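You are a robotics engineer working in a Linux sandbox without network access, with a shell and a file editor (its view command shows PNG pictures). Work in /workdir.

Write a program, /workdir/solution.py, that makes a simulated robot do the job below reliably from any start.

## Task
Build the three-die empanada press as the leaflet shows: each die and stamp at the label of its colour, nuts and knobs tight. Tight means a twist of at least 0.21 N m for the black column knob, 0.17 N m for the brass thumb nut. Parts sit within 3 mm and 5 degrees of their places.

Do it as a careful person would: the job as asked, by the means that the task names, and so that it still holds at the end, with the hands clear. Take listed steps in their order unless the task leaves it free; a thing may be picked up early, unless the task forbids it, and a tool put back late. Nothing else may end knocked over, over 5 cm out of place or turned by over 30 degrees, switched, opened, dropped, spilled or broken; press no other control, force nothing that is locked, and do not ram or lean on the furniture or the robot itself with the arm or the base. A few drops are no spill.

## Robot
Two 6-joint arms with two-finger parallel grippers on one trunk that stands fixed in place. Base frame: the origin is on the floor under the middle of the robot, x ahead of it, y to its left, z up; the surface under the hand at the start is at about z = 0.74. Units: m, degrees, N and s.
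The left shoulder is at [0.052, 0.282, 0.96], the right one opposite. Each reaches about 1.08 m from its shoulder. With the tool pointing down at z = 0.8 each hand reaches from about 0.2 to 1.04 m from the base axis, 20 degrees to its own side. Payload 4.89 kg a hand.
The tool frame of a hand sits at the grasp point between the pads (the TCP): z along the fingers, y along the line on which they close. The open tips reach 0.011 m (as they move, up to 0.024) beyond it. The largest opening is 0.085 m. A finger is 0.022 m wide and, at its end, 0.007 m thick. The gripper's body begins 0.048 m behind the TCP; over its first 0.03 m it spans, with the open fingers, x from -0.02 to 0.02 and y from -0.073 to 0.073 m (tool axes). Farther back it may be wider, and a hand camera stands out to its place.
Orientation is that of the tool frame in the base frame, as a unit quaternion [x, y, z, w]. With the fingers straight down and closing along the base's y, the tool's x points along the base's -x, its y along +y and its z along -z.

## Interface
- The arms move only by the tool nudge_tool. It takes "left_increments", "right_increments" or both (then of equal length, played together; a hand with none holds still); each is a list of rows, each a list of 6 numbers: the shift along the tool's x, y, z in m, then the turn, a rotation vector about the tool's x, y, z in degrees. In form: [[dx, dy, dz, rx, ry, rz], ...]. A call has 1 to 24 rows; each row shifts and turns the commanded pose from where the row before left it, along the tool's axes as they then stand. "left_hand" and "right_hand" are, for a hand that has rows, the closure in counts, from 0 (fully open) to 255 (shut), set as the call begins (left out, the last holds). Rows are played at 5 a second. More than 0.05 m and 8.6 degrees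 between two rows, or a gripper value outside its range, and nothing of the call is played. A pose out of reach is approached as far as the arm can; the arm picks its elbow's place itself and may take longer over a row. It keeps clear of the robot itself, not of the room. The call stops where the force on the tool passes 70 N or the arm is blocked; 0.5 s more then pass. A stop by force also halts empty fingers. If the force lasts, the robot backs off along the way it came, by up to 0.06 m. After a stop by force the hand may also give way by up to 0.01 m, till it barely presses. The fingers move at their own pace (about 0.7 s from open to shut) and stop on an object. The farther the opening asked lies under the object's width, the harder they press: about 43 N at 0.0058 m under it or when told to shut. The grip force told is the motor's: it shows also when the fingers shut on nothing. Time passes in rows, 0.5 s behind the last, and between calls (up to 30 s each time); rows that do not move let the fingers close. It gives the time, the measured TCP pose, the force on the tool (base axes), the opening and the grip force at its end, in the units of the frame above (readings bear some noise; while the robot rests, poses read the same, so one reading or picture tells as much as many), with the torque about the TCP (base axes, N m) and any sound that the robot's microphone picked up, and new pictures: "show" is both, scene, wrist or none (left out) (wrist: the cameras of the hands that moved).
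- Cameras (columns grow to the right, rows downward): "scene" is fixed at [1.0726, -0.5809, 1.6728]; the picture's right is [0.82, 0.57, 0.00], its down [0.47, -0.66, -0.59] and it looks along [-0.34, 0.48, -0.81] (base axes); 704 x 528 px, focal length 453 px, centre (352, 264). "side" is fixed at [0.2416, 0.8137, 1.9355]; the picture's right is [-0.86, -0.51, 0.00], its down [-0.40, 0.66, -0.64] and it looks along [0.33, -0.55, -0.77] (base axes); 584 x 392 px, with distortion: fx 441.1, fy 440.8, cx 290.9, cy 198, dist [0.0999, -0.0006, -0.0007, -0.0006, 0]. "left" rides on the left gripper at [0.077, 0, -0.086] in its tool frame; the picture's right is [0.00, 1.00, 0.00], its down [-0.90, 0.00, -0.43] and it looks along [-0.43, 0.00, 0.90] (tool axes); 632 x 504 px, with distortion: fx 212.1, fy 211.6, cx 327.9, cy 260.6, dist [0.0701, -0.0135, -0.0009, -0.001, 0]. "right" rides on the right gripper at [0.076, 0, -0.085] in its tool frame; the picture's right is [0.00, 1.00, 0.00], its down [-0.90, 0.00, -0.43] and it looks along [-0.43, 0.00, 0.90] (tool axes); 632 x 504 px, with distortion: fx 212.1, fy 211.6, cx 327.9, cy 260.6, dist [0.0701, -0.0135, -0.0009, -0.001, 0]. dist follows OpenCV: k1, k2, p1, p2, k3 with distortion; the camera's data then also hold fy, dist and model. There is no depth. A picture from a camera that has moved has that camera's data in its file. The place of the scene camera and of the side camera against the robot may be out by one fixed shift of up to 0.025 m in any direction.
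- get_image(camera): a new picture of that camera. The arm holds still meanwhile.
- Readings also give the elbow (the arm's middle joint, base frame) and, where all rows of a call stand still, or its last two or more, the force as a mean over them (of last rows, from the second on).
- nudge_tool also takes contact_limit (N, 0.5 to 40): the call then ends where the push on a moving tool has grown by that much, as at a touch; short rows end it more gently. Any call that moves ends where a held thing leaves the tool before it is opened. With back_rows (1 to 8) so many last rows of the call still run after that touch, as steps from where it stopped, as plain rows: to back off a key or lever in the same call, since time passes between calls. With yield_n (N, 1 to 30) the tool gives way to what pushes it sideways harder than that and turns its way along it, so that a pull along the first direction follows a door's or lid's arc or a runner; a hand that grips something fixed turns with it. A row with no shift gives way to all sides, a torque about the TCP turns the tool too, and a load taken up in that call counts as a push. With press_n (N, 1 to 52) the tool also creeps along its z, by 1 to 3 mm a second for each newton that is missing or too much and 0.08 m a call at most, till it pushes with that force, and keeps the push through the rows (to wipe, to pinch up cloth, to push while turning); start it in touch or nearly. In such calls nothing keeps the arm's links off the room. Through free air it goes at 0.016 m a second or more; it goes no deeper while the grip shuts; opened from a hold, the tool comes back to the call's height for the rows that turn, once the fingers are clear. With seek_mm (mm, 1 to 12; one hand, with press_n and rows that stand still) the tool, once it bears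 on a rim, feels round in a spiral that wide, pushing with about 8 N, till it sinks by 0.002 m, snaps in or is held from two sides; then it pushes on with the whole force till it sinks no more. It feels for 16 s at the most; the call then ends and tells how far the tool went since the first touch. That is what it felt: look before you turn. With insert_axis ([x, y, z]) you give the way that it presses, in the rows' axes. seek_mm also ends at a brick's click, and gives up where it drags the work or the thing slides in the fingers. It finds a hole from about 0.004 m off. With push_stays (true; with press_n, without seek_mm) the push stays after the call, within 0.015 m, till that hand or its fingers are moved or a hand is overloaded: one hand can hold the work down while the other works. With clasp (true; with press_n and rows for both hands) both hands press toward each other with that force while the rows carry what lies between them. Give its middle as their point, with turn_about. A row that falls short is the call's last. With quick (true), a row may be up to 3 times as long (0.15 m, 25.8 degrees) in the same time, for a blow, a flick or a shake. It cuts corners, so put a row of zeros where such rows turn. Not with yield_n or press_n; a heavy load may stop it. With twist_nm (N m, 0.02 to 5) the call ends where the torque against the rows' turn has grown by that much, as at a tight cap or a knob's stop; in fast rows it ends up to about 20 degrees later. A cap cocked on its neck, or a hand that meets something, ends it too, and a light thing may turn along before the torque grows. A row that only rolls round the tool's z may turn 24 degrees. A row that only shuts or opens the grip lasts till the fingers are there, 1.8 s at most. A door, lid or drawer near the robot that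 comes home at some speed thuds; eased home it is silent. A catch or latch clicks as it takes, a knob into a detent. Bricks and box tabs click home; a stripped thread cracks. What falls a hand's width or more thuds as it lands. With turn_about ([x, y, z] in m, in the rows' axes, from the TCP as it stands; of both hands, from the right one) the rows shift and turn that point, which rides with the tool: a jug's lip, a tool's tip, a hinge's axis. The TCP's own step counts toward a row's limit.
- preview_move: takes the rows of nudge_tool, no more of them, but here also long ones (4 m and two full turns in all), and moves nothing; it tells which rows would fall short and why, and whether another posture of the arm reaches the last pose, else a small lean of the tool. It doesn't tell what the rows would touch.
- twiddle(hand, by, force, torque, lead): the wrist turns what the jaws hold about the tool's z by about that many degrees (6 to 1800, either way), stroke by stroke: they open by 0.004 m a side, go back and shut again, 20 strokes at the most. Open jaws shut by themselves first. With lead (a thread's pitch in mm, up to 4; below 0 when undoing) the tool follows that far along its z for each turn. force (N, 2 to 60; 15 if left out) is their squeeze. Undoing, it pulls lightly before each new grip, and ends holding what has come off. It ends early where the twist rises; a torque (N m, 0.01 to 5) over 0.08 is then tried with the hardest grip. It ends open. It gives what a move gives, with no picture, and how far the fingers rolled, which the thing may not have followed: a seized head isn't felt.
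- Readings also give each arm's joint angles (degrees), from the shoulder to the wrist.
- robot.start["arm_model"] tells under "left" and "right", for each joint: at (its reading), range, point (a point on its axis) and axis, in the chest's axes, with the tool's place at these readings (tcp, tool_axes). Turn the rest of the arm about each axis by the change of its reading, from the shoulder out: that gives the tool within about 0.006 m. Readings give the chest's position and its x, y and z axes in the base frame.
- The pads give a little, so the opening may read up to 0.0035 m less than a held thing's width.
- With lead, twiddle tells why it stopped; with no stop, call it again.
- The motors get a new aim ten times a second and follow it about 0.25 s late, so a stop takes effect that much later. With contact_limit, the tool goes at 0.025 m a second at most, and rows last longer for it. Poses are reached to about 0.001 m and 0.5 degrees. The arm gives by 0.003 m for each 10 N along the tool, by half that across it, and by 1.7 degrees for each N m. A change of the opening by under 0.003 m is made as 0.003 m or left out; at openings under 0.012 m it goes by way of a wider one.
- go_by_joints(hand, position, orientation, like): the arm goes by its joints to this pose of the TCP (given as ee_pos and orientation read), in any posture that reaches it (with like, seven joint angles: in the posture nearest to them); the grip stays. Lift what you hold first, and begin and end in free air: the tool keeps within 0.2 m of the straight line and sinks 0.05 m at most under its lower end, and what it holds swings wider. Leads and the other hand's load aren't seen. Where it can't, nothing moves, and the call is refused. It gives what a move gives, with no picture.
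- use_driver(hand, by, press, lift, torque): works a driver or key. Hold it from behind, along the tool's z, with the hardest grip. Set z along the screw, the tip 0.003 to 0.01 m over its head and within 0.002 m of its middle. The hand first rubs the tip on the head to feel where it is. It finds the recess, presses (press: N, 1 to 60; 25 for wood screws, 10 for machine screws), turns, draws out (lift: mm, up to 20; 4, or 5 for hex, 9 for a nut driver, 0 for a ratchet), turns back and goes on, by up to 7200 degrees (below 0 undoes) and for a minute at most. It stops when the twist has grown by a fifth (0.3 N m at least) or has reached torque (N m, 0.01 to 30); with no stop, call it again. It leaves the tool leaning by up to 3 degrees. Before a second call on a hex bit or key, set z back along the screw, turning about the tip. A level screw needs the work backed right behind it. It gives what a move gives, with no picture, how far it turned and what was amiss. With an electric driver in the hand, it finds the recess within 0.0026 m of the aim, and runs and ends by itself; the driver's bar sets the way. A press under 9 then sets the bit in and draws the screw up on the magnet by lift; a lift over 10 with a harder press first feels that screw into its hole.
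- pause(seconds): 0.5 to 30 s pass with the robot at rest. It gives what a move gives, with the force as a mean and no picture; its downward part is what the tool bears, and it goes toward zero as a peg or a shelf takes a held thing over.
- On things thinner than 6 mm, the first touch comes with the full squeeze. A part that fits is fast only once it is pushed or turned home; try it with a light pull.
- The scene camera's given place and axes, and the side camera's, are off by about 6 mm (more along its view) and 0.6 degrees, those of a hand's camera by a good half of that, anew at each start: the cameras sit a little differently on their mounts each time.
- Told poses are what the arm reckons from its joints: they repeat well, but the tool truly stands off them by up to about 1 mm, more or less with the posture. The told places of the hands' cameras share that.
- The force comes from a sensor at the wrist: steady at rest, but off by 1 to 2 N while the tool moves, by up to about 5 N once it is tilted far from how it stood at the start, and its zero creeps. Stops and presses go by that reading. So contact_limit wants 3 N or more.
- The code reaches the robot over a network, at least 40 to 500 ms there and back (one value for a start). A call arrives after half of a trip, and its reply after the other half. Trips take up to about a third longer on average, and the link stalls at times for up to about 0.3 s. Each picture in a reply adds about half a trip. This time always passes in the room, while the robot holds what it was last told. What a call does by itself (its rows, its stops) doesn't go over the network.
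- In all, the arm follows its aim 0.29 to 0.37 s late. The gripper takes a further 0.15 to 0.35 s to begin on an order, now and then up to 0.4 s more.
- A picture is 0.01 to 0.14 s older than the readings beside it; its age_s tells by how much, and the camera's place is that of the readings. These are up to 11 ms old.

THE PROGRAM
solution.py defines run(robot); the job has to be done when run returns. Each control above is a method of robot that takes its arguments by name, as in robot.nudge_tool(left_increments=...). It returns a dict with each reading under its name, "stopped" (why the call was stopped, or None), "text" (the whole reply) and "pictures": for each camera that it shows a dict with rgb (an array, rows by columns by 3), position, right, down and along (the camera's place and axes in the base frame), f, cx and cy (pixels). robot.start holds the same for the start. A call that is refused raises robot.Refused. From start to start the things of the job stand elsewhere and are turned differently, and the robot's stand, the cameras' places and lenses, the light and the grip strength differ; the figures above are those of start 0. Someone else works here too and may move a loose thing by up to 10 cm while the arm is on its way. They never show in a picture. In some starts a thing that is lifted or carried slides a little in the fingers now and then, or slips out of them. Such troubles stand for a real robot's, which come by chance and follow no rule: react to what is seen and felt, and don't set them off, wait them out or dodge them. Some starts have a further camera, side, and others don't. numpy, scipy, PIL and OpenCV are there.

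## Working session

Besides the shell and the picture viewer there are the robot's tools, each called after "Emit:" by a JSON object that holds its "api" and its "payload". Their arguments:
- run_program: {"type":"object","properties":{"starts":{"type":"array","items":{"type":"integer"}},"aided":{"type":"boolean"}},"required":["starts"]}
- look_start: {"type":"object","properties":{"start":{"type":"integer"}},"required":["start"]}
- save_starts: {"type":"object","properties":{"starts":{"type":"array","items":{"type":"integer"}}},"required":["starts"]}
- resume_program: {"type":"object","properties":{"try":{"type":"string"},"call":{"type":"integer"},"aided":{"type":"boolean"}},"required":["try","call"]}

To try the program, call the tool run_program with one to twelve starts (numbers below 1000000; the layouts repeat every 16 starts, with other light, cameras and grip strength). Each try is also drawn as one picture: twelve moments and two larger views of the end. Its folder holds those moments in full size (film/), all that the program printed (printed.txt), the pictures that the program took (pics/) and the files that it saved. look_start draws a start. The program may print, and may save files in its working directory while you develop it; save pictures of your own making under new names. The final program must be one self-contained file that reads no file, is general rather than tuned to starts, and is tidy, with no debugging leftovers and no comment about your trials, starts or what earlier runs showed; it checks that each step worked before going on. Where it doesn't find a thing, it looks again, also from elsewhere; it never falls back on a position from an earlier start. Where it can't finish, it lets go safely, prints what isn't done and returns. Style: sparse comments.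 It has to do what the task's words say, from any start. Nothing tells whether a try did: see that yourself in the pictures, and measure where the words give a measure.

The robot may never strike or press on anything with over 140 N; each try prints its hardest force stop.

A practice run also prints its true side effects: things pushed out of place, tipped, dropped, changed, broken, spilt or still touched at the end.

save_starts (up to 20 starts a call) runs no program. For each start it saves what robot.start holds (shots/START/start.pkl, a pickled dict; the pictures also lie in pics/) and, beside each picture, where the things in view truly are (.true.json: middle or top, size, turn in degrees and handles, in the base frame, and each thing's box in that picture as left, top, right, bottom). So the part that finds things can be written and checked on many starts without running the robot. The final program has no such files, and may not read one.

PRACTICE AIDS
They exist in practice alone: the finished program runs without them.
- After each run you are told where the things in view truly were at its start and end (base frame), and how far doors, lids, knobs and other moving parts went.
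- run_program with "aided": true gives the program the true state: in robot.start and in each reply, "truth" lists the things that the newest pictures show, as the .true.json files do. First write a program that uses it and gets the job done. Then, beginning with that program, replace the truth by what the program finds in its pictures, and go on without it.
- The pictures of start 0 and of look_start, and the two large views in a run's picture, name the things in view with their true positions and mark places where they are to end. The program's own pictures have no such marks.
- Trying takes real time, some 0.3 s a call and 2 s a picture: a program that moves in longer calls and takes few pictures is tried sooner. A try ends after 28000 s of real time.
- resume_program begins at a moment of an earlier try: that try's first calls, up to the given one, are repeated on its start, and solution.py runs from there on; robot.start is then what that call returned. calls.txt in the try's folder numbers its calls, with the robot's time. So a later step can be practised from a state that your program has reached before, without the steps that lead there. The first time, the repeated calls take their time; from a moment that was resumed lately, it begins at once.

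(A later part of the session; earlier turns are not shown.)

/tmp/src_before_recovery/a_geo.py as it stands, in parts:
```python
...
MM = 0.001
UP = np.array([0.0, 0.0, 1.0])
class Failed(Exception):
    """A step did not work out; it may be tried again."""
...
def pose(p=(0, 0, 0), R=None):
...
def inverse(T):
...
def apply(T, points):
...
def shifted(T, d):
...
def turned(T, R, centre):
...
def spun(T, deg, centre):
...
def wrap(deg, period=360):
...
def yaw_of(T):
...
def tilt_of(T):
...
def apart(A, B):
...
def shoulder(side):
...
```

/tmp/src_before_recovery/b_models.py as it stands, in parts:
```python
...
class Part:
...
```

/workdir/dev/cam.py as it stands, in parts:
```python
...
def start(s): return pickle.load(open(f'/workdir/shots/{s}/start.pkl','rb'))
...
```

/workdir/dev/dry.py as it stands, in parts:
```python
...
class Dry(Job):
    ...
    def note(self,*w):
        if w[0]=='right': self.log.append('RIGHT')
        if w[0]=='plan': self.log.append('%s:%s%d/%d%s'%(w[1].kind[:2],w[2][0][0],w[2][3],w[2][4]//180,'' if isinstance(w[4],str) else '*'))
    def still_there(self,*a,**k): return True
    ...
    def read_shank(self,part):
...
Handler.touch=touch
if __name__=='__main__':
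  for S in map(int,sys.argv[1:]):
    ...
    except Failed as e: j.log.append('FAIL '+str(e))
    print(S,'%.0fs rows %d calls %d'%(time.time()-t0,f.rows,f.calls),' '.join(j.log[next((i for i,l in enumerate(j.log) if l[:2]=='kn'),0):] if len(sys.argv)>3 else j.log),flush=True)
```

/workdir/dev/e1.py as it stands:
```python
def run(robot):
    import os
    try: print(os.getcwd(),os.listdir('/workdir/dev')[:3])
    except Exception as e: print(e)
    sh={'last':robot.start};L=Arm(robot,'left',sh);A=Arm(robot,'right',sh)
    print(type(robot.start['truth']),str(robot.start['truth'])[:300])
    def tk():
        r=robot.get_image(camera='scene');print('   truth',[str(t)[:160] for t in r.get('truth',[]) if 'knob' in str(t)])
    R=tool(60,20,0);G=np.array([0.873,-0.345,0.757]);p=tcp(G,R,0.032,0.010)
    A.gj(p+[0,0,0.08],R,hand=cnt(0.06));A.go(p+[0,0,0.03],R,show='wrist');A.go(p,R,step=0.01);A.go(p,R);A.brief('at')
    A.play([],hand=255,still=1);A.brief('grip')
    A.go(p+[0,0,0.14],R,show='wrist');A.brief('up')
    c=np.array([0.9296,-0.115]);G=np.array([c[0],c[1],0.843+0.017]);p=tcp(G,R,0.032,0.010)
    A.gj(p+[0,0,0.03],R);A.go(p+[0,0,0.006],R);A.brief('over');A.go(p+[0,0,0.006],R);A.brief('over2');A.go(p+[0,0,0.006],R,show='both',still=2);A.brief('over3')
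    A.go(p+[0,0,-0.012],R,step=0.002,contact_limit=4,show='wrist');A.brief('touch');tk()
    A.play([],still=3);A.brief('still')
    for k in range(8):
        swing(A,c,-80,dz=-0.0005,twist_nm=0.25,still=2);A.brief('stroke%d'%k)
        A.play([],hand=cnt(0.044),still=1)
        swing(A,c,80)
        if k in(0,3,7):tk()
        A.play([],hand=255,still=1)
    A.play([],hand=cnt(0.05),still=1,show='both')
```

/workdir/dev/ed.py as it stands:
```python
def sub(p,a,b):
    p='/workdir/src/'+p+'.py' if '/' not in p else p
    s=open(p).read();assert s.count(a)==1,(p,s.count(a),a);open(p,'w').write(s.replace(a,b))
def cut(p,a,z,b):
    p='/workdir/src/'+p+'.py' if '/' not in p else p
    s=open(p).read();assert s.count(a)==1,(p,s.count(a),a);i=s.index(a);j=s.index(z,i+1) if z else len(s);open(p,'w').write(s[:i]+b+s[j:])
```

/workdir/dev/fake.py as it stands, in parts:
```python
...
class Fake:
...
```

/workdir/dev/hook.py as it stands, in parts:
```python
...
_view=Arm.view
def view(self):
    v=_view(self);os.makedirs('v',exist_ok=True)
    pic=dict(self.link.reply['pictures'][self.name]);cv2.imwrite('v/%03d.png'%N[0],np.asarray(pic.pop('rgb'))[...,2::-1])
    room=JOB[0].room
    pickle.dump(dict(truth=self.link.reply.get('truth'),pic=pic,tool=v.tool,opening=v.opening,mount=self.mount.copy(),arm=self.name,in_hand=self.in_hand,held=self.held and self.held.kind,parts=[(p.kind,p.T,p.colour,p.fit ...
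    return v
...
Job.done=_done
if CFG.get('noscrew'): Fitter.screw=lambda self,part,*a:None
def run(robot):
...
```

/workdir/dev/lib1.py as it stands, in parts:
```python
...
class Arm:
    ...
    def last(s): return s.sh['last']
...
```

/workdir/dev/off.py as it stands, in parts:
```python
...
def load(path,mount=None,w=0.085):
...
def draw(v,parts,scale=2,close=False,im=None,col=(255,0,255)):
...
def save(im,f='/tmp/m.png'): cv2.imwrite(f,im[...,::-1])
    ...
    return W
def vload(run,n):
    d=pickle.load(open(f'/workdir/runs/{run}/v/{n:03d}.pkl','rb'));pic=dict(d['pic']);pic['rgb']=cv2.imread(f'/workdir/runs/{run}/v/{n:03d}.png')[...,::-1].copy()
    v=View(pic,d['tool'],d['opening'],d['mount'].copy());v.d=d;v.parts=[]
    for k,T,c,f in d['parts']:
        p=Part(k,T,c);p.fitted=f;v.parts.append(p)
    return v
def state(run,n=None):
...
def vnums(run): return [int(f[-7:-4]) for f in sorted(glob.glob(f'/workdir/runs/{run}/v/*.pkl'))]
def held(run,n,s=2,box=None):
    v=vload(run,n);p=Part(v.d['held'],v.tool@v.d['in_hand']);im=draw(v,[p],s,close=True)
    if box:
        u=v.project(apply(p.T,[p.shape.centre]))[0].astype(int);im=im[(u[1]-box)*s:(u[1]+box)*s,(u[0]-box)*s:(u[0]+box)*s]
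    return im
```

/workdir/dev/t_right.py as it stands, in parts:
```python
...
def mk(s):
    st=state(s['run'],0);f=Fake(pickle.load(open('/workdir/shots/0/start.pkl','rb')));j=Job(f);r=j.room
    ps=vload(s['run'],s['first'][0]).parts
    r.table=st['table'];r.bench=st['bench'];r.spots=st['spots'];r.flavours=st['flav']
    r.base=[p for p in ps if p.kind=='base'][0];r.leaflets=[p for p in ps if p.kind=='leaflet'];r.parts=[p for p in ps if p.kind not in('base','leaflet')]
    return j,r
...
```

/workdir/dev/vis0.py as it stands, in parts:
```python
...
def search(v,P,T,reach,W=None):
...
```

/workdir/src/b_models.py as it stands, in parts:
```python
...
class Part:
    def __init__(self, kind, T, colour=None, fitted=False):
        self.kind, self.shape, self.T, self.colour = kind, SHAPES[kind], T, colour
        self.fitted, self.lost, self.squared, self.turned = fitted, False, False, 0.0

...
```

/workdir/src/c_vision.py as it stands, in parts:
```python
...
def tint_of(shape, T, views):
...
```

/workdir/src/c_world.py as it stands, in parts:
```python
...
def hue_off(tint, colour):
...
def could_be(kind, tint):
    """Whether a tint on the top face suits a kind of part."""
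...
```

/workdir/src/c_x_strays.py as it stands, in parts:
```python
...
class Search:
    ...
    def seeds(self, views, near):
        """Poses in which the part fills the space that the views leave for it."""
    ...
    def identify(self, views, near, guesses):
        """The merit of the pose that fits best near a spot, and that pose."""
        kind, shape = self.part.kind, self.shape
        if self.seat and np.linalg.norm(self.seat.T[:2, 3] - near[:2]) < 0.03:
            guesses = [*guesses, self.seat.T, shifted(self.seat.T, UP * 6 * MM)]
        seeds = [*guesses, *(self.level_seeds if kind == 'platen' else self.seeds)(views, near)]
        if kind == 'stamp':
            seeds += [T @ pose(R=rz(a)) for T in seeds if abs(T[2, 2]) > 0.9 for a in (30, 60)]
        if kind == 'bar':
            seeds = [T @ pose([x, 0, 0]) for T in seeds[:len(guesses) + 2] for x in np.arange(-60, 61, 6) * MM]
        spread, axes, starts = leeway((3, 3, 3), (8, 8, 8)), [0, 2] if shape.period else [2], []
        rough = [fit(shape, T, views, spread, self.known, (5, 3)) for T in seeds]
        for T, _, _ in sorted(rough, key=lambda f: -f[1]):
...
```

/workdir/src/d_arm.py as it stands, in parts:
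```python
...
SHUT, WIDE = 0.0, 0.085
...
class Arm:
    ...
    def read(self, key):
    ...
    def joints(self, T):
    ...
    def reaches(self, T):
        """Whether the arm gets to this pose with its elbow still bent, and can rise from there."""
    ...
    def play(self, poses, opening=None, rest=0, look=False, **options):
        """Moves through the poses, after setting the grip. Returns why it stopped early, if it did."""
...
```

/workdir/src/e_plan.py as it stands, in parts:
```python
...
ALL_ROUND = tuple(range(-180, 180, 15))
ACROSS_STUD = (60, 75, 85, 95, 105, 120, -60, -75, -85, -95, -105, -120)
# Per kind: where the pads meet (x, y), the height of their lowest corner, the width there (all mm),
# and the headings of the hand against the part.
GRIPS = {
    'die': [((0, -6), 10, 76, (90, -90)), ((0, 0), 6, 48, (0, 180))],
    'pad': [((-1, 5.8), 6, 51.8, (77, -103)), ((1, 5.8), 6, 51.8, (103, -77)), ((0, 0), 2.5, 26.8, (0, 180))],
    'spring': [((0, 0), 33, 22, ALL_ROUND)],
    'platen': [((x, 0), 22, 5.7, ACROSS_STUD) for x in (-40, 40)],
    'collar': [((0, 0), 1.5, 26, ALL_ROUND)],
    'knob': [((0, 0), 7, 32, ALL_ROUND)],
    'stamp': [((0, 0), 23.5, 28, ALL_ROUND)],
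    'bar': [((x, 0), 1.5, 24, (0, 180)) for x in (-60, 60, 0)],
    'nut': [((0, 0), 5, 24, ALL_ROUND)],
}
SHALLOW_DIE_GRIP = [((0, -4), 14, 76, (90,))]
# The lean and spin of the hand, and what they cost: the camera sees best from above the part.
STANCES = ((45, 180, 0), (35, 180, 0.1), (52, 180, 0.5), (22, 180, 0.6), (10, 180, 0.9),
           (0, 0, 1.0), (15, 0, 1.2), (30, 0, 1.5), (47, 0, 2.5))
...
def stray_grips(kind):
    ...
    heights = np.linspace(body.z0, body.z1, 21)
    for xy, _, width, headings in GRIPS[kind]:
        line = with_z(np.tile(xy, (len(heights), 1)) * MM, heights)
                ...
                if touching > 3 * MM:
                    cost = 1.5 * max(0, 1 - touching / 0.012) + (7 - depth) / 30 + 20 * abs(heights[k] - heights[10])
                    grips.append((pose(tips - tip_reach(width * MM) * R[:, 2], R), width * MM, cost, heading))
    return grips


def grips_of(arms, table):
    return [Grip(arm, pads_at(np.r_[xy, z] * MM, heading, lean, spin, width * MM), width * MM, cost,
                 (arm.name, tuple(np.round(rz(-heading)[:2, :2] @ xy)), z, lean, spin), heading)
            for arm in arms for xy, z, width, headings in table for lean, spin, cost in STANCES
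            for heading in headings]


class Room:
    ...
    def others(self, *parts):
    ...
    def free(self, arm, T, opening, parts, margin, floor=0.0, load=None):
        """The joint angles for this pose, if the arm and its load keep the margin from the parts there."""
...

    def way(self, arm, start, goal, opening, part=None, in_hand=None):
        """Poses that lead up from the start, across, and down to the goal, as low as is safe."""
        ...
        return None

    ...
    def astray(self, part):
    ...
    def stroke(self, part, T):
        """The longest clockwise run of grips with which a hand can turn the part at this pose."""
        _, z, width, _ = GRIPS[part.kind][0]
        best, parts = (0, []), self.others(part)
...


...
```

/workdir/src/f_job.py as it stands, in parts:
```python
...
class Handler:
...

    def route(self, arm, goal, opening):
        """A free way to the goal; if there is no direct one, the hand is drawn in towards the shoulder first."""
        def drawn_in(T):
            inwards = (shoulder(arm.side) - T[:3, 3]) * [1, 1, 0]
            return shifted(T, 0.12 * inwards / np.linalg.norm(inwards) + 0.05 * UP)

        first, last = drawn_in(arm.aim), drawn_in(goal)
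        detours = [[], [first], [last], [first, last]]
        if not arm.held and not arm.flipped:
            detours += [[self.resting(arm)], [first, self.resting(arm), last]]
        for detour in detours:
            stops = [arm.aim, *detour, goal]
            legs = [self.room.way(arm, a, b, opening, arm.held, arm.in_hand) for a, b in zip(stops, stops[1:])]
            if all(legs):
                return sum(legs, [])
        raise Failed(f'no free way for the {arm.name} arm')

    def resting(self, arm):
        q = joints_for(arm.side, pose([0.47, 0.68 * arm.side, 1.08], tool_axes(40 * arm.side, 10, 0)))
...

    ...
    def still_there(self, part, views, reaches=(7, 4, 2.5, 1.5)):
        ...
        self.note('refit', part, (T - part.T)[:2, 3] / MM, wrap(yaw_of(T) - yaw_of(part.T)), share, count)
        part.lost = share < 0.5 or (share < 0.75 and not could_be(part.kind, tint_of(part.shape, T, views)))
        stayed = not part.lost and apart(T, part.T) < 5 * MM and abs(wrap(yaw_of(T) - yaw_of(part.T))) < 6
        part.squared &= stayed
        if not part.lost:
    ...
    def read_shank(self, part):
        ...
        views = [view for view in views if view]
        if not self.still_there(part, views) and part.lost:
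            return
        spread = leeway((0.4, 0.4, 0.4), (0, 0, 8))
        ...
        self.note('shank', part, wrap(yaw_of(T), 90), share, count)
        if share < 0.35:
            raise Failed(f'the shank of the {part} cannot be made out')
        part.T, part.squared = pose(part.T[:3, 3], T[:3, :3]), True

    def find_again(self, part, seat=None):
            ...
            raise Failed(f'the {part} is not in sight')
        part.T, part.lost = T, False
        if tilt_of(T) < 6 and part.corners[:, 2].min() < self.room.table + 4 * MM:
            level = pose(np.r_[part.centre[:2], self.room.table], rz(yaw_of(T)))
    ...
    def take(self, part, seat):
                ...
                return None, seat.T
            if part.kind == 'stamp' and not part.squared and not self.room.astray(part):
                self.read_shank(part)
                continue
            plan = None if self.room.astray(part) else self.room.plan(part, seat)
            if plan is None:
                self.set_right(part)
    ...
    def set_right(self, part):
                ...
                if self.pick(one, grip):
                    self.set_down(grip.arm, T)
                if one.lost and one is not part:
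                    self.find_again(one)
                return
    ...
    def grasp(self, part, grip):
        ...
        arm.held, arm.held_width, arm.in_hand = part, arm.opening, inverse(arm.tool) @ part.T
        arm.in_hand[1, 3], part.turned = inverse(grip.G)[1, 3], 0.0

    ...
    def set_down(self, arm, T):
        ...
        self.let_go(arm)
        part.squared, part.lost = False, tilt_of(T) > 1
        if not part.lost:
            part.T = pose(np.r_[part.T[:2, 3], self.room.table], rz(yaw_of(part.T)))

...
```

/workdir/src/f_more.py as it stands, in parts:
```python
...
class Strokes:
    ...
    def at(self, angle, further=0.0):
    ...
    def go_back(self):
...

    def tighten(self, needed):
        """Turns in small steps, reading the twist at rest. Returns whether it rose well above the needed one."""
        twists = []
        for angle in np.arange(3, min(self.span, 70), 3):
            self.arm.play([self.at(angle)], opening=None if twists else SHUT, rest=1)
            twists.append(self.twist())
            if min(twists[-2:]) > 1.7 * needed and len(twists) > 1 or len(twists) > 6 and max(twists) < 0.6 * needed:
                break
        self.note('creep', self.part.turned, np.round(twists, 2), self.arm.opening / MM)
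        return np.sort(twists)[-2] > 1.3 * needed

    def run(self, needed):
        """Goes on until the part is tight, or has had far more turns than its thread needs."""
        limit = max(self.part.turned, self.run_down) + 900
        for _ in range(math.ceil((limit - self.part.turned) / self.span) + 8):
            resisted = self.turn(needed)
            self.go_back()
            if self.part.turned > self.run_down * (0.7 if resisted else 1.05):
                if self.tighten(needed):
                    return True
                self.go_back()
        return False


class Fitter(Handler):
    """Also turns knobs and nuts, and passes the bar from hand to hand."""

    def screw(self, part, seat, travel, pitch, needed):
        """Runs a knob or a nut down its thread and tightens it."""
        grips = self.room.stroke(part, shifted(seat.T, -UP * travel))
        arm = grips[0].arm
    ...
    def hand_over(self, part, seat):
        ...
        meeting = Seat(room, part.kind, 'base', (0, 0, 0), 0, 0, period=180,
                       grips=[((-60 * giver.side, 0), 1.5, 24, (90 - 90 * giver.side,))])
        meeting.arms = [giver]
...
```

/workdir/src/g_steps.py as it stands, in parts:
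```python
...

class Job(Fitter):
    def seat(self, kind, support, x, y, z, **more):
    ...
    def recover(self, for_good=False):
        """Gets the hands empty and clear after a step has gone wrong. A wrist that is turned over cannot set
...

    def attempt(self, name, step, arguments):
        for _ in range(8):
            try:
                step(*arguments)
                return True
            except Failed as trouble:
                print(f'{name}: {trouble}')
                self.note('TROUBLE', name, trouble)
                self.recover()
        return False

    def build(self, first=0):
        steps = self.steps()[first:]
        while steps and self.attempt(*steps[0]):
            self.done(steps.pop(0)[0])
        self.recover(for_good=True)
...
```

```bash
cd /workdir/dev; cat > t3.py <<'E'
exec(open('fake.py').read())
src=open('off.py').read();exec(src[src.index('def vload('):src.index('def held(')])
CFG={}
def job_at(run,n):
    st=state(run,n);f=Fake(pickle.load(open('/workdir/shots/0/start.pkl','rb')));job=Job(f)
    r=job.room;r.flavours=st['flav'];r.table=st['table'];r.base=Part('base',st['base'],fitted=True);r.bench=st['bench'];r.leaflets=[Part('leaflet',st['leaflet'],fitted=True)];r.spots=st['spots']
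    for d in st['parts']:
        p=Part(d['kind'],d['T']);p.__dict__.update(d);r.parts.append(p)
    for a,d in zip(job.arms,st['arms']): a.__dict__.update(d)
    return job,r
if __name__=='__main__':
  j,r=job_at('026_start32',-1);arm=j.arms[0];print(arm.aim.round(3))
  for dz in np.arange(0,0.2,0.02):
    T=shifted(arm.aim,UP*dz);q=arm.joints(T);print(round(dz,2),q if q is None else q.round(0), r.free(arm,T,WIDE,r.others(),0.014,0.02) is not None)
  v=vload('026_start39',451);b=[p for p in v.parts if p.kind=='bar'][0];t=tint_of(b.shape,b.T,[v]);print(t,hue_off(t,'blue'),v.table);save(draw(v,[b],1))
E
python3 t3.py
```

```text
[[ 0.63  -0.361  0.688  0.921]
 [-0.237 -0.933 -0.272  0.073]
 [ 0.74   0.008 -0.673  0.894]
 [ 0.     0.     0.     1.   ]]
0.0 None False
0.02 None False
0.04 None False
0.06 None False
0.08 None False
0.1 None False
0.12 None False
0.14 None False
0.16 None False
0.18 None False
[-0.05512372  0.00590689 -0.11727937] 40.88333 [189.42213 192.88034 198.03532]Traceback (most recent call last):
  File "/workdir/dev/t3.py", line 15, in <module>
    v=vload('026_start39',451);b=[p for p in v.parts if p.kind=='bar'][0];t=tint_of(b.shape,b.T,[v]);print(t,hue_off(t,'blue'),v.table);save(draw(v,[b],1))
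                                                                                                                                        ^^^^
NameError: name 'save' is not defined. Did you mean: 'solve'?
```

```bash
cd /workdir/runs; for s in 33 35 46 47; do echo == $s; grep -h "creep\|stroke\|DONE knob\|DONE nut\|DONE coll\|DONE bar" 026_start$s/log.txt | cut -c1-170; done; grep -h "^[0-9]*  *!" 026_*/log.txt | sed 's/^[0-9]* *! //; s/[0-9.-]\+/N/g' | cut -c1-140 | sort | uniq -c | sort -rn | head -30
```

```text
== 33
162 491 DONE collar 1 cpu 58
173 522 DONE collar 2 cpu 60
198 594 stroke left 120.00 -0.87 [0.01 -0.04 -0.06 -0.09 -0.08 -0.09 -0.03]
240 743 creep 2159.94 [0.07 0.23 0.26 0.33 0.42 0.41] 29.90
244 753 DONE knob 1 cpu 65
262 799 stroke right 120.00 -0.68 [-0.13 -0.18 -0.13 -0.02 0.02 0.11 0.03]
293 906 creep 1443.08 [0.01 0.1 -0.01 0.03 0 0.02 0.06] 29.70
303 925 creep 1584.69 [-0.02 0.09 0.06 0.03 0.04 0.01 0.1] 29.90
329 965 creep 1726.00 [-0.06 0.06 0.02 0.07 0.02 0.14 0.12 0.12 0.08 0.14 0.14 0.09 0.06 0.1 0.08 0.11 0.06 0.05 0.11 0.02 0.13 0.12 0.04] 29.70
359 1022 creep 2155.74 [0.11 0.1 0.11 0.04 0.13 0.12 0.17 0.17 0.19 0.2 0.26 0.13 0.13 0.19 0.23 0.18 0.25 0.17 0.16 0.22 0.17 0.24 0.16] 31.30
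367 1037 creep 2268.32 [0.35 0.36 0.32 0.44 0.57] 29.90
371 1047 DONE knob 2 cpu 69
447 1284 DONE bar cpu 80
466 1330 stroke left 112.00 -0.68 [-0.14 -0.15 -0.07 -0.11 0 -0.02 -0.02]
509 1483 creep 2214.94 [0.25 0.3 0.4] 23.70
513 1494 DONE nut 1 cpu 84
531 1540 stroke right 96.00 -0.68 [-0.21 -0.19 -0.13 -0.01 -0.05 0.06]
581 1718 creep 2306.43 [0.3 0.38] 23.20
585 1728 DONE nut 2 cpu 86
== 35
141 437 DONE collar 1 cpu 68
151 466 DONE collar 2 cpu 71
174 523 stroke left 152.00 -0.87 [-0.18 -0.22 -0.17 -0.07 0 0.01 0.1 0.05 0.05]
209 662 creep 2128.18 [0.03 0.01 0.02 0.09 0.03 0.06 0.06] 30.70
215 676 creep 2240.98 [0.34 0.54 0.47] 30.40
219 686 DONE knob 1 cpu 75
240 739 stroke right 160.00 -0.97 [-0.01 -0.02 -0.02 -0 0.02 0.02 -0.01 0 -0.01]
290 906 creep 2242.57 [0.18 0.23 0.2 0.21 0.18 0.13 0.15 0.14 0.1 0.02 0.21 0.26 0.24 0.29 0.28 0.32 0.35 0.35 0.33 0.36 0.39 0.44] 29.60
294 915 DONE knob 2 cpu 78
351 1091 DONE bar cpu 87
370 1142 stroke left 128.00 -0.68 [-0.45 -0.34 -0.18 0.04 0.14 0.2 0.09 -0.01]
414 1319 creep 2688.25 [0.41 0.31] 23.90
418 1329 DONE nut 1 cpu 91
438 1379 stroke right 136.00 -0.87 [-0.03 -0.02 0.02 0.09 0.11 0.11 0.11 0.06]
481 1535 creep 2180.92 [0.07 0.11 0.17 0.17 0.17 0.17 0.23 0.21 0.27 0.31 0.41] 23.10
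485 1544 DONE nut 2 cpu 96
== 46
129 378 DONE collar 1 cpu 44
139 406 DONE collar 2 cpu 46
158 454 stroke left 112.00 -0.68 [-0.21 -0.21 -0.13 -0.17 -0.2 -0.25 -0.35]
207 586 creep 1455.87 [0.04 0.07 0.08 0.08 0.08 0.17 0.09 0.11 0.08 0.14 0.01 0.02 0.06 0.06 0.06 0.1 0.18 0.19 0.08 0.14 0.18 0.13 0.17] 31.90
217 606 creep 1636.22 [0.01 0.02 0.1 0.09 0.12 0.04 0.1] 31.90
227 625 creep 1768.72 [-0.05 0.07 0.1 0.1 0.07 0.12 0.12] 31.90
239 653 creep 2013.39 [0.01 0.08 0.07 0.11 0.04 0.03 0.09] 30.00
252 676 creep 2146.14 [0.04 0.06 0.07 0.05 0.17 0.23 0.25 0.26 0.41 0.36] 30.00
256 686 DONE knob 1 cpu 48
273 729 stroke right 72.00 -0.68 [-0.1 -0.27 -0.26 -0.2 -0.09]
356 943 creep 2157.37 [0.04 0.08 0.11 0.12 0.2 0.17 0.17 0.18 0.14 0.14 0.18 0.19 0.15 0.2 0.21 0.18 0.21 0.29 0.17 0.18 0.13 0.16 0.25] 31.70
369 963 creep 2250.40 [0.18 0.22 0.19 0.07 0.15 0 -0.03 0.23 0.46 0.39] 29.50
373 971 DONE knob 2 cpu 50
446 1187 DONE bar cpu 58
464 1229 stroke left 88.00 -0.68 [-0.22 -0.14 -0.13 -0.11 -0.19 -0.22]
517 1402 creep 2158.68 [0.23 0.45 0.38] 23.50
521 1412 DONE nut 1 cpu 61
535 1448 stroke left 56.00 -0.68 [-0.2 -0.13 -0.17 -0.17]
638 1726 creep 2690.12 [0 0.06 0.09 0.03 0.05 0.02 0.08] 23.30
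651 1748 creep 2766.73 [-0.1 -0.15 -0.12 0.15 0.16 0.27 0.34 0.24 0.36 0.41] 23.30
655 1756 DONE nut 2 cpu 64
== 47
180 595 DONE collar 1 cpu 82
190 626 DONE collar 2 cpu 85
211 682 stroke left 144.00 -0.68 [0 -0.13 -0.17 -0.21 -0.06 -0.05 0.2 0.11 0.21]
264 868 creep 2107.93 [0.03 0.13 0.11 0.04 0.02 0.06 0.05 0.12 0.09 0.08 0.05 0.02 0.03 0 0.06 0.11 0.23 0.2 0.16 0.17 0.15 0.21 0.14] 30.10
269 879 creep 2215.91 [0.63 0.73] 30.40
273 889 DONE knob 1 cpu 89
301 954 stroke right 248.00 -1.00 [-0.01 -0.02 -0.01 -0.01 0 -0.02 -0.01 0 0 -0.02 -0.01 -0.01 -0.02 0]
341 1097 creep 2206.77 [0.18 0.21 0.22 0.28 0.22 0.19 0.32 0.33 0.26 0.35 0.35 0.38 0.44] 29.60
345 1107 DONE knob 2 cpu 92
405 1319 DONE bar cpu 112
425 1373 stroke right 120.00 -0.87 [-0.06 -0.05 0.03 -0.03 -0.04 -0.01 -0.05]
469 1534 creep 2262.47 [-0.01 -0.01 -0.07 0.19 0.43 0.46] 23.20
473 1544 DONE nut 1 cpu 116
493 1591 stroke right 144.00 -0.87 [-0.08 -0.04 -0.03 0.02 0.03 0.03 -0.01 -0.03 -0.02]
527 1738 creep 2250.78 [0.44 0.49] 23.20
531 1749 DONE nut 2 cpu 119
     23 stopped in row N (left hand): the torque grew by the amount asked; the commanded pose is now the measured one
     15 stopped in row N (right hand): the torque grew by the amount asked; the commanded pose is now the measured one
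      6 the left tool went since the first touch: [N, N, N] | stopped in row N (left hand): it sank and bears again, or is held from two sides; the 
      6 stopped in row N (left hand): the held thing left the tool; the commanded pose is now the measured one
      5 the right tool went since the first touch: [N, N, N] | stopped in row N (right hand): it sank and bears again, or is held from two sides; th
      5 stopped in row N (right hand): the held thing left the tool; the commanded pose is now the measured one
      2 the right tool went since the first touch: [N, N, N]
      1 the left tool went since the first touch: [N, N, N]
```

View /workdir/runs/026_start44/film.png

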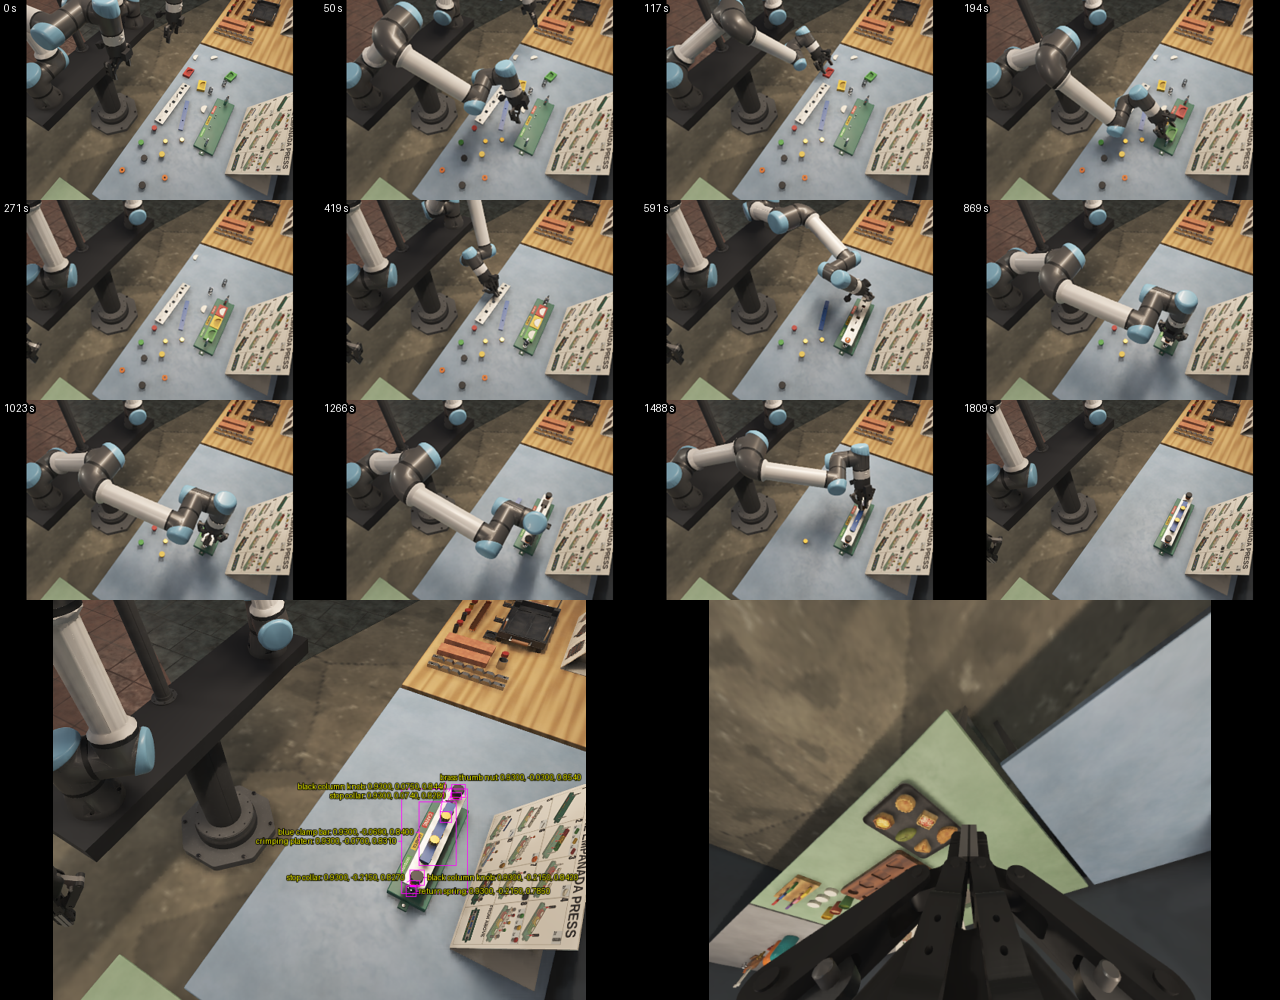

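```bash
cd /workdir/runs; python3 - <<'E'
import re,glob
for f in sorted(glob.glob('026_*/log.txt')):
    out=None
    for l in open(f):
        w=l.split()
        if len(w)>2 and w[2]=='stroke': out='%s %s %s %s:'%(f[9:11],w[3][0],w[4][:-3],w[5]);
        elif len(w)>2 and w[2]=='turn': out+=' %d%s'%(round(float(w[5])*100),'!' if w[7]=='True' else '')
        elif len(w)>2 and w[2]=='creep':
            v=[float(x) for x in re.search(r'\[(.*)\]',l)[1].split()];out+=' <%d:%d>'%(len(v),100*max(v));last=w[3]
        elif 'DONE' in l and out: print(out,last[:-3],w[3]);out=None
E
```

```text
33 l 120 -0.87: 2 9 3 11 2 2 4 5 6 7 7 7 4 10 3 1 8 18 <6:42> 2159 knob
33 r 120 -0.68: 11 15 12 16 17 19 15 13 15 16 10 17 <7:10> 21 <7:10> 18 <23:14> 16 14 19 <23:26> -26! <5:56> 2268 knob
33 l 112 -0.68: 7 1 -3 4 6 -1 -3 -7 -1 -5 -13 -5 -8 6 -1 -4 -2 -5 -6 -32! <3:40> 2214 nut
33 r 96 -0.68: 7 6 4 7 5 5 2 3 5 3 2 -4 2 -1 6 7 0 2 5 8 7 -4 -3 9! <2:38> 2306 nut
34 l 136 -0.87: 4 5 4 3 5 8 5 7 5 4 5 8 4 6 5 10 <9:38> 2175 knob
34 r 96 -0.68: 12 18 -1 9 11 6 14 5 11 11 11 3 8 3 9 2 3 7 10 8 7 11 18 <10:49> 2207 knob
35 l 152 -0.87: 2 4 3 4 1 2 -1 7 2 1 3 -1 -6 3 <7:9> 8! <3:54> 2240 knob
35 r 160 -0.97: 2 2 4 3 4 8 5 5 7 5 6 6 3 -5! <22:44> 2242 knob
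35 l 128 -0.68: 3 4 4 -3 1 3 -1 0 -2 0 0 2 -1 -2 1 7 -8 -7 -7 0 -9 <2:41> 2688 nut
35 r 136 -0.87: 3 3 4 5 7 5 2 7 6 9 7 7 3 4 2 16 <11:41> 2180 nut
36 l 128 -0.87: 2 7 6 11 10 9 10 11 9 12 5 8 8 13 12 12 -19! <8:57> 2069 knob
36 r 104 -0.68: 9 2 13 13 6 0 2 6 2 5 11 5 9 8 2 5 6 0 22 <7:11> 14 -53! <3:73> 2149 knob
36 l 120 -0.68: 7 8 7 8 7 8 4 6 9 6 1 8 14 12 3 13 11 -1! <12:40> 2126 nut
36 l 104 -0.68: 4 -2 1 4 8 6 2 -1 3 3 -3 1 -3 -2 1 -2 5 3 -3 -2 0 -12! <9:37> 2237 nut
37 l 152 -0.87: 5 4 5 2 8 6 4 2 6 3 5 2 4 3 <7:7> -55! <9:57> 2215 knob
37 r 152 -0.97: 2 1 2 1 1 3 1 0 0 0 1 1 2 5 <22:55> 2128 knob
37 l 128 -0.68: 5 6 10 6 4 4 7 6 9 2 12 4 4 4 4 14 <9:40> 2048 nut
37 r 128 -0.87: 1 6 -2 1 2 4 4 2 5 3 4 5 -1 -1 -1 2 -35! <10:36> 2119 nut
38 l 120 -0.87: 0 6 3 2 1 3 6 10 2 5 7 4 6 8 0 5 3 6 <9:45> 2159 knob
38 r 120 -0.68: 4 2 2 4 2 4 0 9 5 11 11 4 8 6 12 6 6 -32! <13:55> 2159 knob
38 l 112 -0.68: 7 9! 1 0! 11 8 9! -2 -2 8 3! 3 0 2 0 0! 0 -7! <7:4> 7 -3! <7:6> 0 -29! <23:32> 2213 nut
38 r 96 -0.68: 5 10 9 7 7 6 8 10 3 4 3 2 2 3 3 5 2 8 4 6 4 10 7 18 <8:37> 2303 nut
39 l 152 -0.87: 6 5 4 2 0 8 -5 4 9 9 3 12 4 7 <7:10> -42! <9:56> 2217 knob
39 r 152 -0.97: 6 6 7 7 3 10 7 8 7 6 5 7 5 9 <7:4> -30! <18:41> 2244 knob
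40 l 248 -1.00: 3 3 2 2 2 3 1 3 -20! <6:46> 2167 knob
40 r 136 -0.87: 1 6 -5 6 2 2 -1 4 5 1 2 6 -1 2 1 -18! <4:50> 2127 knob
40 l 152 -0.87: -2 1 -3 2 -6 -7 -5 -2 -10 -3 -4 -2 -2 0 -1 4! <13:32> 2433 nut
40 l 136 -0.68: 6 3! 5 12 10 9 0 0 8 7 5 8 12 17 <7:6> 9 -7! <2:35> 2194 nut
44 l 144 -0.68: 6 7 9 7 8 4 -1 5 2 -2 -2 -2 -5 -3 -6 <7:4> -3 <9:41> 2326 knob
44 r 248 -1.00: 1 0 2 2 1 1 1 3 3 <23:30> -31! <13:39> 2303 knob
44 r 120 -0.87: 1 6 7 0 2 3 6 -3 -3 2 -5 -4 -2 1 2 1 3 -7 -12! <23:30> 2235 nut
44 r 144 -0.87: -5 -5 1 -4 7 -2 2 -2 4 1 0 4 5 3 -4 -7! <23:31> 2305 nut
46 l 112 -0.68: 11 9 19 14 17 7 16 16 14 13 13 13 19 <23:19> 22 <7:12> 26 <7:12> 15 21 <7:11> 18 <10:41> 2146 knob
46 r 72 -0.68: 6 12 7 8 5 5 6 4 10 8 3 8 1 0 6 3 4 4 1 2 6 4 7 1 2 5 3 1 9 11 <23:28> -19! <10:46> 2250 knob
46 l 88 -0.68: 0 5 5 5 14 11 5 4 7 5 6 3 0 2 0 2 2 6 4 3 0 7 5 1 -24! <3:45> 2158 nut
46 l 56 -0.68: 4 1 5 -5 -8 2 -2 3 7 8 -1 0 1 -1 -3 -4 3 -4 0 -2 3 4 9 5 2 1 -1 2 1 2 3 1 5 -1 2 -2 3 7 3 3 11 1 -1 0 -5 0 4 6 <7:9> 21 <10:41> 2766 nut
47 l 144 -0.68: 7 0 -3! 1 9 3 -1 5 6 1 8 9 4 9 1! <23:23> -56! <2:73> 2215 knob
47 r 248 -1.00: 3 4 3 3 3 3 3 2 -15! <13:44> 2206 knob
47 r 120 -0.87: 7 3 10 8 6 8 7 6 10 7 10 3 2 3 3 5 10 6 -37! <6:46> 2262 nut
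47 r 144 -0.87: 6 5 6 5 2 4 4 5 2 0 5 1 4 -2 4 -43! <2:49> 2250 nut
```

```bash
cd /workdir/runs; grep -il "thud\|crack\|click\|sound\|heard" */log.txt | head; grep -ih "thud\|crack\|click\|sound\|heard" */log.txt | cut -c1-160 | head -5; sed -n '/DONE die 1/,/DONE die 3/p' 026_start34/log.txt | grep -v identify | cut -c1-140; sed -n '/DONE look at the platen/,/TROUBLE/p' 026_start34/log.txt | cut -c1-140; grep -h -B1 "slipped out" 026_*/log.txt | grep '!' | cut -c1-60; grep -h "shank" 026_*/log.txt | awk '{print $7}' | sort -n | head -8 | xargs;  grep -h "hold" 026_*/log.txt | grep -v platen | awk '{print $(NF-1), $0}' | sort -n | head -8 | cut -c1-100
```

```text
023_start26/log.txt
025_start0/log.txt
025_start1/log.txt
025_start19/log.txt
025_start2/log.txt
025_start22/log.txt
025_start23/log.txt
025_start24/log.txt
025_start31/log.txt
025_start4/log.txt
177    ! heard: thud | stopped in row 21 (right hand): the held thing left the tool; the commanded pose is now the measured one
31    ! heard: thud
47    ! heard: thud
80    ! heard: thud
98    ! heard: thud
38 160 DONE die 1 cpu 44
38 160 plan green die (left,(-6.00,-0.00),10,35,180) 90 direct
39 166 refit green die [-0.389 0.293] 0.25 0.84 95
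42 172 grasp green die [0.31 0.4 -0.29] 76.00 26.90
43    ! stopped in row 6 (left hand): the held thing left the tool; the commanded pose is now the measured one
43 174 TROUBLE die 3 the green die slipped out of the left hand
53 215 right green die 179.78 left 0.12 44.83 [820 370 777.3] 90.00
54 226 refit green die [-0.234 0.221] 0.26 0.95 45
57 232 grasp green die [-0.35 -0.28 -0.44] 48.00 27.10
71 286 right green die 89.86 left 0.13 37.36 [820 370 739.3] 0.00
72 298 refit green die [-0.373 -0.484] -0.69 0.60 118
75 306 grasp green die [-0.08 -0.43 -0.6] 48.00 26.80
80 325 plan green die (left,(-6.00,-0.00),10,35,180) 90 direct
82 333 refit green die [-0.441 0.797] 0.18 0.57 95
85 339 grasp green die [0.02 0.11 -0.69] 76.00 26.70
87 346 hold green die [-3.6 0.1 -0.1] [0 10.2 0.1] 0.36 0.55 77
87 346 TROUBLE die 3 the green die has slid too far in the fingers
99 388 plan green die (left,(-6.00,-0.00),10,10,180) 90 [0.85 0.1]
100 398 refit green die [-0.083 -0.4] -0.07 0.86 121
103 404 grasp green die [0.29 -0.01 -0.21] 76.00 27.20
106 414 plan green die (right,(-6.00,-0.00),10,45,180) 90 direct
108 425 refit green die [2 -1] 0.04 0.89 95
111 431 grasp green die [0.08 -0.24 0.07] 76.00 27.10
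113 437 hold green die [0.18 0.83 0.35] [-0.03 0.23 -0.07] 0.91 0.91 79
115 441 down -0.38 [0.327 0.185] [0.5 -1.2 4.5]
116 444 inspect green die [0.16 0.09 -0.6] 0.04 -0.21 0.94 95
116 444 DONE die 3 cpu 71
453 1561 DONE look at the platen cpu 132
457 1576 refit red stamp [1.2 -0.7] 0.00 0.61 123
457 1576 shank red stamp -20.61 0.64 44
457 1576 plan red stamp (left,(0.00,0.00),23.50,35,180) -150 direct
460 1590 refit red stamp [-1.4 0.9] 0.00 0.87 24
463 1597 grasp red stamp [-0.34 0.81 -0.13] 27.30 26.60
464    ! stopped in row 20 (left hand): the held thing left the tool; the commanded pose is now the measured one
464 1602 TROUBLE stamp 1 the red stamp slipped out of the left hand
43    ! stopped in row 6 (left hand): the held thing left th
123    ! stopped in row 7 (left hand): the held thing left t
167    ! stopped in row 16 (left hand): the held thing left 
262    ! stopped in row 5 (right hand): the held thing left 
275    ! stopped in row 5 (right hand): the held thing left 
464    ! stopped in row 20 (left hand): the held thing left 
129    ! stopped in row 6 (left hand): the held thing left t
217    ! stopped in row 14 (left hand): the held thing left 
238    ! stopped in row 6 (right hand): the held thing left 
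402    ! stopped in row 15 (right hand): the held thing left
59    ! stopped in row 5 (right hand): the held thing left t
0.51 0.54 0.55 0.55 0.60 0.62 0.64 0.64
0.51 384 1234 hold green stamp [0.73 0.11 -0.25] [-0.05 0.12 -0] 0.51 0.51 16
0.52 390 1211 hold green stamp [-0.04 0.07 -0.42] [-0.04 0.06 -0] 0.52 0.52 16
0.55 87 346 hold green die [-3.6 0.1 -0.1] [0 10.2 0.1] 0.36 0.55 77
0.56 258 978 hold knob [-0.2 0.13 -0.13] [-0.06 -0.17 -0] 0.56 0.56 31
0.57 446 1556 hold green stamp [-0.44 -0.02 -0.67] [0.01 -0.01 -0] 0.57 0.57 16
0.58 128 454 hold spring [0 -0.25 -0.27] [0.23 0.7 -0] 0.58 0.58 40
0.61 102 314 hold spring [-2.4 0.3 -0.3] [-0.1 2.1 -0] 0.61 0.61 37
0.61 479 1564 hold nut [0.7 0.2 0.15] [-0.02 0.2 -0] 0.61 0.61 33
```

```bash
cd /workdir; cat > /tmp/e.py <<'E'
exec(open('/workdir/dev/ed.py').read())
# A: leave a pose at the edge of the arm's range
cut('f_job','    def route(','    def resting(','''    def route(self, arm, goal, opening):
        """A free way to the goal; if there is no direct one, the hand is drawn in towards the shoulder first."""
        for start in self.room.departures(arm, opening):
            first, last = (arm.drawn_in(T, 0.12, 0.05) for T in (start, goal))
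            detours = [[], [first], [last], [first, last]]
            if not arm.held and not arm.flipped:
                detours += [[self.resting(arm)], [first, self.resting(arm), last]]
            for detour in detours:
                stops = [start, *detour, goal]
                legs = [self.room.way(arm, a, b, opening, arm.held, arm.in_hand) for a, b in zip(stops, stops[1:])]
                if all(legs):
                    return sum(legs, [] if start is arm.aim else [start])
        raise Failed(f'no free way for the {arm.name} arm')

''')
sub('d_arm','''    def view(self):''','''    def drawn_in(self, T, distance, rise):
        inwards = (shoulder(self.side) - T[:3, 3]) * [1, 1, 0]
        return shifted(T, distance * inwards / np.linalg.norm(inwards) + rise * UP)

    def view(self):''')
sub('e_plan','''    def way(self''','''    def departures(self, arm, opening):
        """The hand's pose and, in case that is at the end of the arm's range, a free one close by that is not."""
        yield arm.aim
        load = self.load(arm.held, arm.in_hand)
        for back, turn, rise in itertools.product((0, 0.015, 0.04), (0, 5, -5, 12, -12), (0.02, 0.05, 0)):
            T = spun(arm.drawn_in(arm.aim, back, rise), turn, arm.aim[:3, 3])
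            q = self.free(arm, T, opening, self.others(), 2 * MM, 0, load) if arm.reaches(T) else None
            if q is not None and abs(q[6]) < 170 and abs(q[6] - arm.read('joint angles')[6]) < 40:
                yield T
                return

    def way(self''')
# B: costs of grips
cut('e_plan','ACROSS_STUD =','# The lean and spin','''# Per kind: where the pads meet (x, y), the height of their lowest corner, the width there (all mm),
# the headings of the hand against the part, and a cost. The platen swings in a grip that is askew.
GRIPS = {
    'die': [((0, -6), 10, 76, (90, -90), 0), ((0, 0), 6, 48, (0, 180), 0)],
    'pad': [((-1, 5.8), 6, 51.8, (77, -103), 0), ((1, 5.8), 6, 51.8, (103, -77), 0), ((0, 0), 2.5, 26.8, (0, 180), 0)],
    'spring': [((0, 0), 33, 22, ALL_ROUND, 0)],
    'platen': [((x, 0), 22, 5.7, (90 - skew, 90 + skew, skew - 90, -90 - skew), skew ** 2 / 250)
               for x in (-40, 40) for skew in (3, 8, 14, 21, 30)],
    'collar': [((0, 0), 1.5, 26, ALL_ROUND, 0)],
    'knob': [((0, 0), 7, 32, ALL_ROUND, 0)],
    'stamp': [((0, 0), 23.5, 28, ALL_ROUND, 0)],
    'bar': [((x, 0), 1.5, 24, (0, 180), 0) for x in (-60, 60, 0)],
    'nut': [((0, 0), 5, 24, ALL_ROUND, 0)],
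}
SHALLOW_DIE_GRIP = [((0, -4), 14, 76, (90,), 0)]
''')
sub('e_plan','for xy, _, width, headings in GRIPS[kind]:','for xy, _, width, headings, extra in GRIPS[kind]:')
sub('e_plan','''                    cost = 1.5 * max(0, 1 - touching / 0.012) + (7 - depth) / 30 + 20 * abs(heights[k] - heights[10])
''','''                    cost = extra + 1.5 * max(0, 1 - touching / 0.012) + (7 - depth) / 30
                    cost += 20 * abs(heights[k] - heights[10])
''')
sub('e_plan','width * MM), width * MM, cost,\n','width * MM), width * MM, cost + extra,\n')
sub('e_plan','for arm in arms for xy, z, width, headings in table for','for arm in arms for xy, z, width, headings, extra in table for')
sub('e_plan','_, z, width, _ = GRIPS[part.kind][0]','z, width = GRIPS[part.kind][0][1:3]')
sub('f_more','(90 - 90 * giver.side,))])','(90 - 90 * giver.side,), 0)])')
# C: is it still there
sub('b_models','self.fitted, self.lost, self.squared, self.turned = fitted, False, False, 0.0','self.fitted, self.lost, self.faint, self.squared, self.turned = fitted, False, False, False, 0.0')
cut('f_job','        part.lost = share < 0.5 or','        part.squared &= stayed','''        close = apart(T, part.T) < 5 * MM and abs(wrap(yaw_of(T) - yaw_of(part.T))) < 6
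        if close:
            part.lost = share < (0.2 if part.faint else {'spring': 0.35, 'bar': 0.55, 'platen': 0.55}.get(part.kind, 0.45))
        else:
            part.lost = share < 0.55 or (share < 0.75 and not could_be(part.kind, tint_of(part.shape, T, views)))
        stayed = close and not part.lost
''')
sub('f_job','''        part.T, part.lost = T, False
''','''        part.faint = np.linalg.norm(apply(T, part.shape.centre) - part.centre) < 4 * MM
        part.T, part.lost = T, False
''')
sub('f_job','''part.turned = inverse(grip.G)[1, 3], 0.0''','''part.turned, part.faint = inverse(grip.G)[1, 3], 0.0, False''')
sub('f_job','''        if not self.still_there(part, views) and part.lost:
            return''','''        if not views or not self.still_there(part, views) and part.lost:
            return''')
sub('f_job','''        if share < 0.35:
            raise Failed(f'the shank of the {part} cannot be made out')
        part.T, part.squared = pose(part.T[:3, 3], T[:3, :3]), True''','''        part.T, part.squared = pose(part.T[:3, 3], T[:3, :3]), share > 0.35''')
sub('f_job','''            if part.kind == 'stamp' and not part.squared and not self.room.astray(part):
                self.read_shank(part)
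                continue
            plan = None if self.room.astray(part) else self.room.plan(part, seat)
''','''            ready = not self.room.astray(part)
            if ready and part.kind == 'stamp' and not part.squared:
                self.read_shank(part)
                ready = part.squared
            if part.lost:
                continue
            plan = self.room.plan(part, seat) if ready else None
''')
# D: look-alike poses of the die, and a close look after every righting move
sub('c_x_strays','''        if kind == 'bar':''','''        if kind == 'die':
            seeds += [T @ turned(pose(), R(180), shape.centre) for T in seeds[:len(guesses) + 3] for R in (rx, ry, rz)]
        if kind == 'bar':''')
sub('f_job','''                    self.set_down(grip.arm, T)
                if one.lost''','''                    self.set_down(grip.arm, T)
                    one.lost = True
                if one.lost''')
sub('f_job','''        part.squared, part.lost = False, tilt_of(T) > 1
        if not part.lost:
''','''        part.squared = False
        if tilt_of(T) < 1:
''')
# E: tightness
cut('f_more','    def tighten(','class Fitter','''    def tighten(self, needed):
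        """Turns in small steps, reading the twist at rest. Returns the twist that was reached at least twice."""
        twists = [0.0]
        for angle in np.arange(3, min(self.span, 70), 3):
            self.arm.play([self.at(angle)], opening=SHUT if angle == 3 else None, rest=1)
            twists.append(self.twist())
            if min(twists[-2:]) > 1.9 * needed or angle > 20 and max(twists) < 0.6 * needed:
                break
        self.note('creep', self.part.turned, np.round(twists, 2), self.arm.opening / MM)
        return np.sort(twists)[-2]

    def run(self, needed):
        """Goes on until the part is tight, or has had far more turns than its thread needs. Weak fingers slip
        before the twist is far above the needed one; then it has to be reached in three grips running."""
        firm = 0
        for _ in range(math.ceil((max(0, self.run_down - self.part.turned) + 900) / self.span) + 8):
            if not firm:
                resisted = self.turn(needed)
                self.go_back()
                if self.part.turned < self.run_down * (0.7 if resisted else 1.05):
                    continue
            twist = self.tighten(needed)
            firm = firm + 1 if twist > 1.2 * needed else 0
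            if twist > 1.8 * needed or firm == 3:
                return True
            self.go_back()
        return False


''')
# F: patience
cut('g_steps','    def attempt(','    def build(','''    def attempt(self, name, step, arguments):
        """Tries a step until it works. A slip is chance, and uses up less patience than any other trouble."""
        patience = 10
        while patience > 0 and self.link.reply['time'] < TIME_LIMIT:
            try:
                step(*arguments)
                return True
            except Failed as trouble:
                print(f'{name}: {trouble}')
                self.note('TROUBLE', name, trouble)
                patience -= 1 if isinstance(trouble, Dropped) else 2
                self.recover()
        return False

''')
sub('g_steps','class Job(Fitter):','TIME_LIMIT = 6000\n\n\nclass Job(Fitter):')
sub('/workdir/dev/hook.py',"if CFG.get('noscrew')","TIME_LIMIT=CFG.get('limit',3000)\nif CFG.get('noscrew')")
sub('/workdir/dev/dry.py',"'' if isinstance(w[4],str) else '*'))","'' if isinstance(w[4],str) else '*')+('@%d'%w[3] if w[1].kind=='platen' else ''))")
sub('/workdir/dev/dry.py',"if l[:2]=='kn'),0):] if len(sys.argv)>3 else j.log)","if l[:2]==os.environ.get('FROM','kn')),0):][:int(os.environ.get('N',99))])")
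sub('/workdir/dev/dry.py',"CFG={}","CFG={}\nimport os")
E
python3 /tmp/e.py; cd dev; export FROM=pl N=3; (timeout 550 python3 dry.py 0 2 4 6 8 10 12 14 >/tmp/d1 2>&1 & timeout 550 python3 dry.py 1 3 5 7 9 11 13 15 >/tmp/d2 2>&1; wait); cat /tmp/d1 /tmp/d2 | grep -v "is built" | cut -c1-250
```

```text
0 40s rows 1876 calls 214 pl:l45/1@87 co:l45/1 co:r45/1
2 37s rows 2054 calls 240 pl:l45/1@93 co:l45/1 co:r45/1
4 22s rows 2178 calls 241 pl:l30/0@87 co:l52/1 co:r45/1
6 24s rows 2097 calls 234 pl:l45/1@93 co:l45/1 co:r45/1
8 31s rows 2104 calls 228 pl:r45/1@93 co:l45/1 co:r45/1
10 43s rows 1929 calls 220 pl:r45/1@93 co:l45/1 co:r45/1
12 34s rows 1894 calls 216 pl:l45/1@87 co:r45/1 co:r35/1
14 28s rows 1964 calls 222 pl:l45/1@98 co:r35/1* co:l45/1
1 27s rows 2297 calls 257 pl:r45/1@87 co:r45/1* co:l45/1
3 47s rows 1902 calls 214 pl:l45/1@87 co:l45/1 co:r45/1
5 43s rows 1821 calls 209 pl:r45/1@93 co:r45/1 co:r45/1
7 28s rows 1790 calls 204 pl:r45/1@93 co:r45/1 co:r45/1
9 39s rows 2193 calls 236 pl:l45/1@87 co:r45/1 co:r45/1
11 33s rows 1944 calls 217 pl:l45/1@93 co:l45/1 co:r45/1
13 31s rows 1916 calls 221 pl:r45/1@87 co:l45/1 co:r45/1
15 36s rows 1821 calls 209 pl:l45/1@87 co:r45/1 co:r45/1
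```

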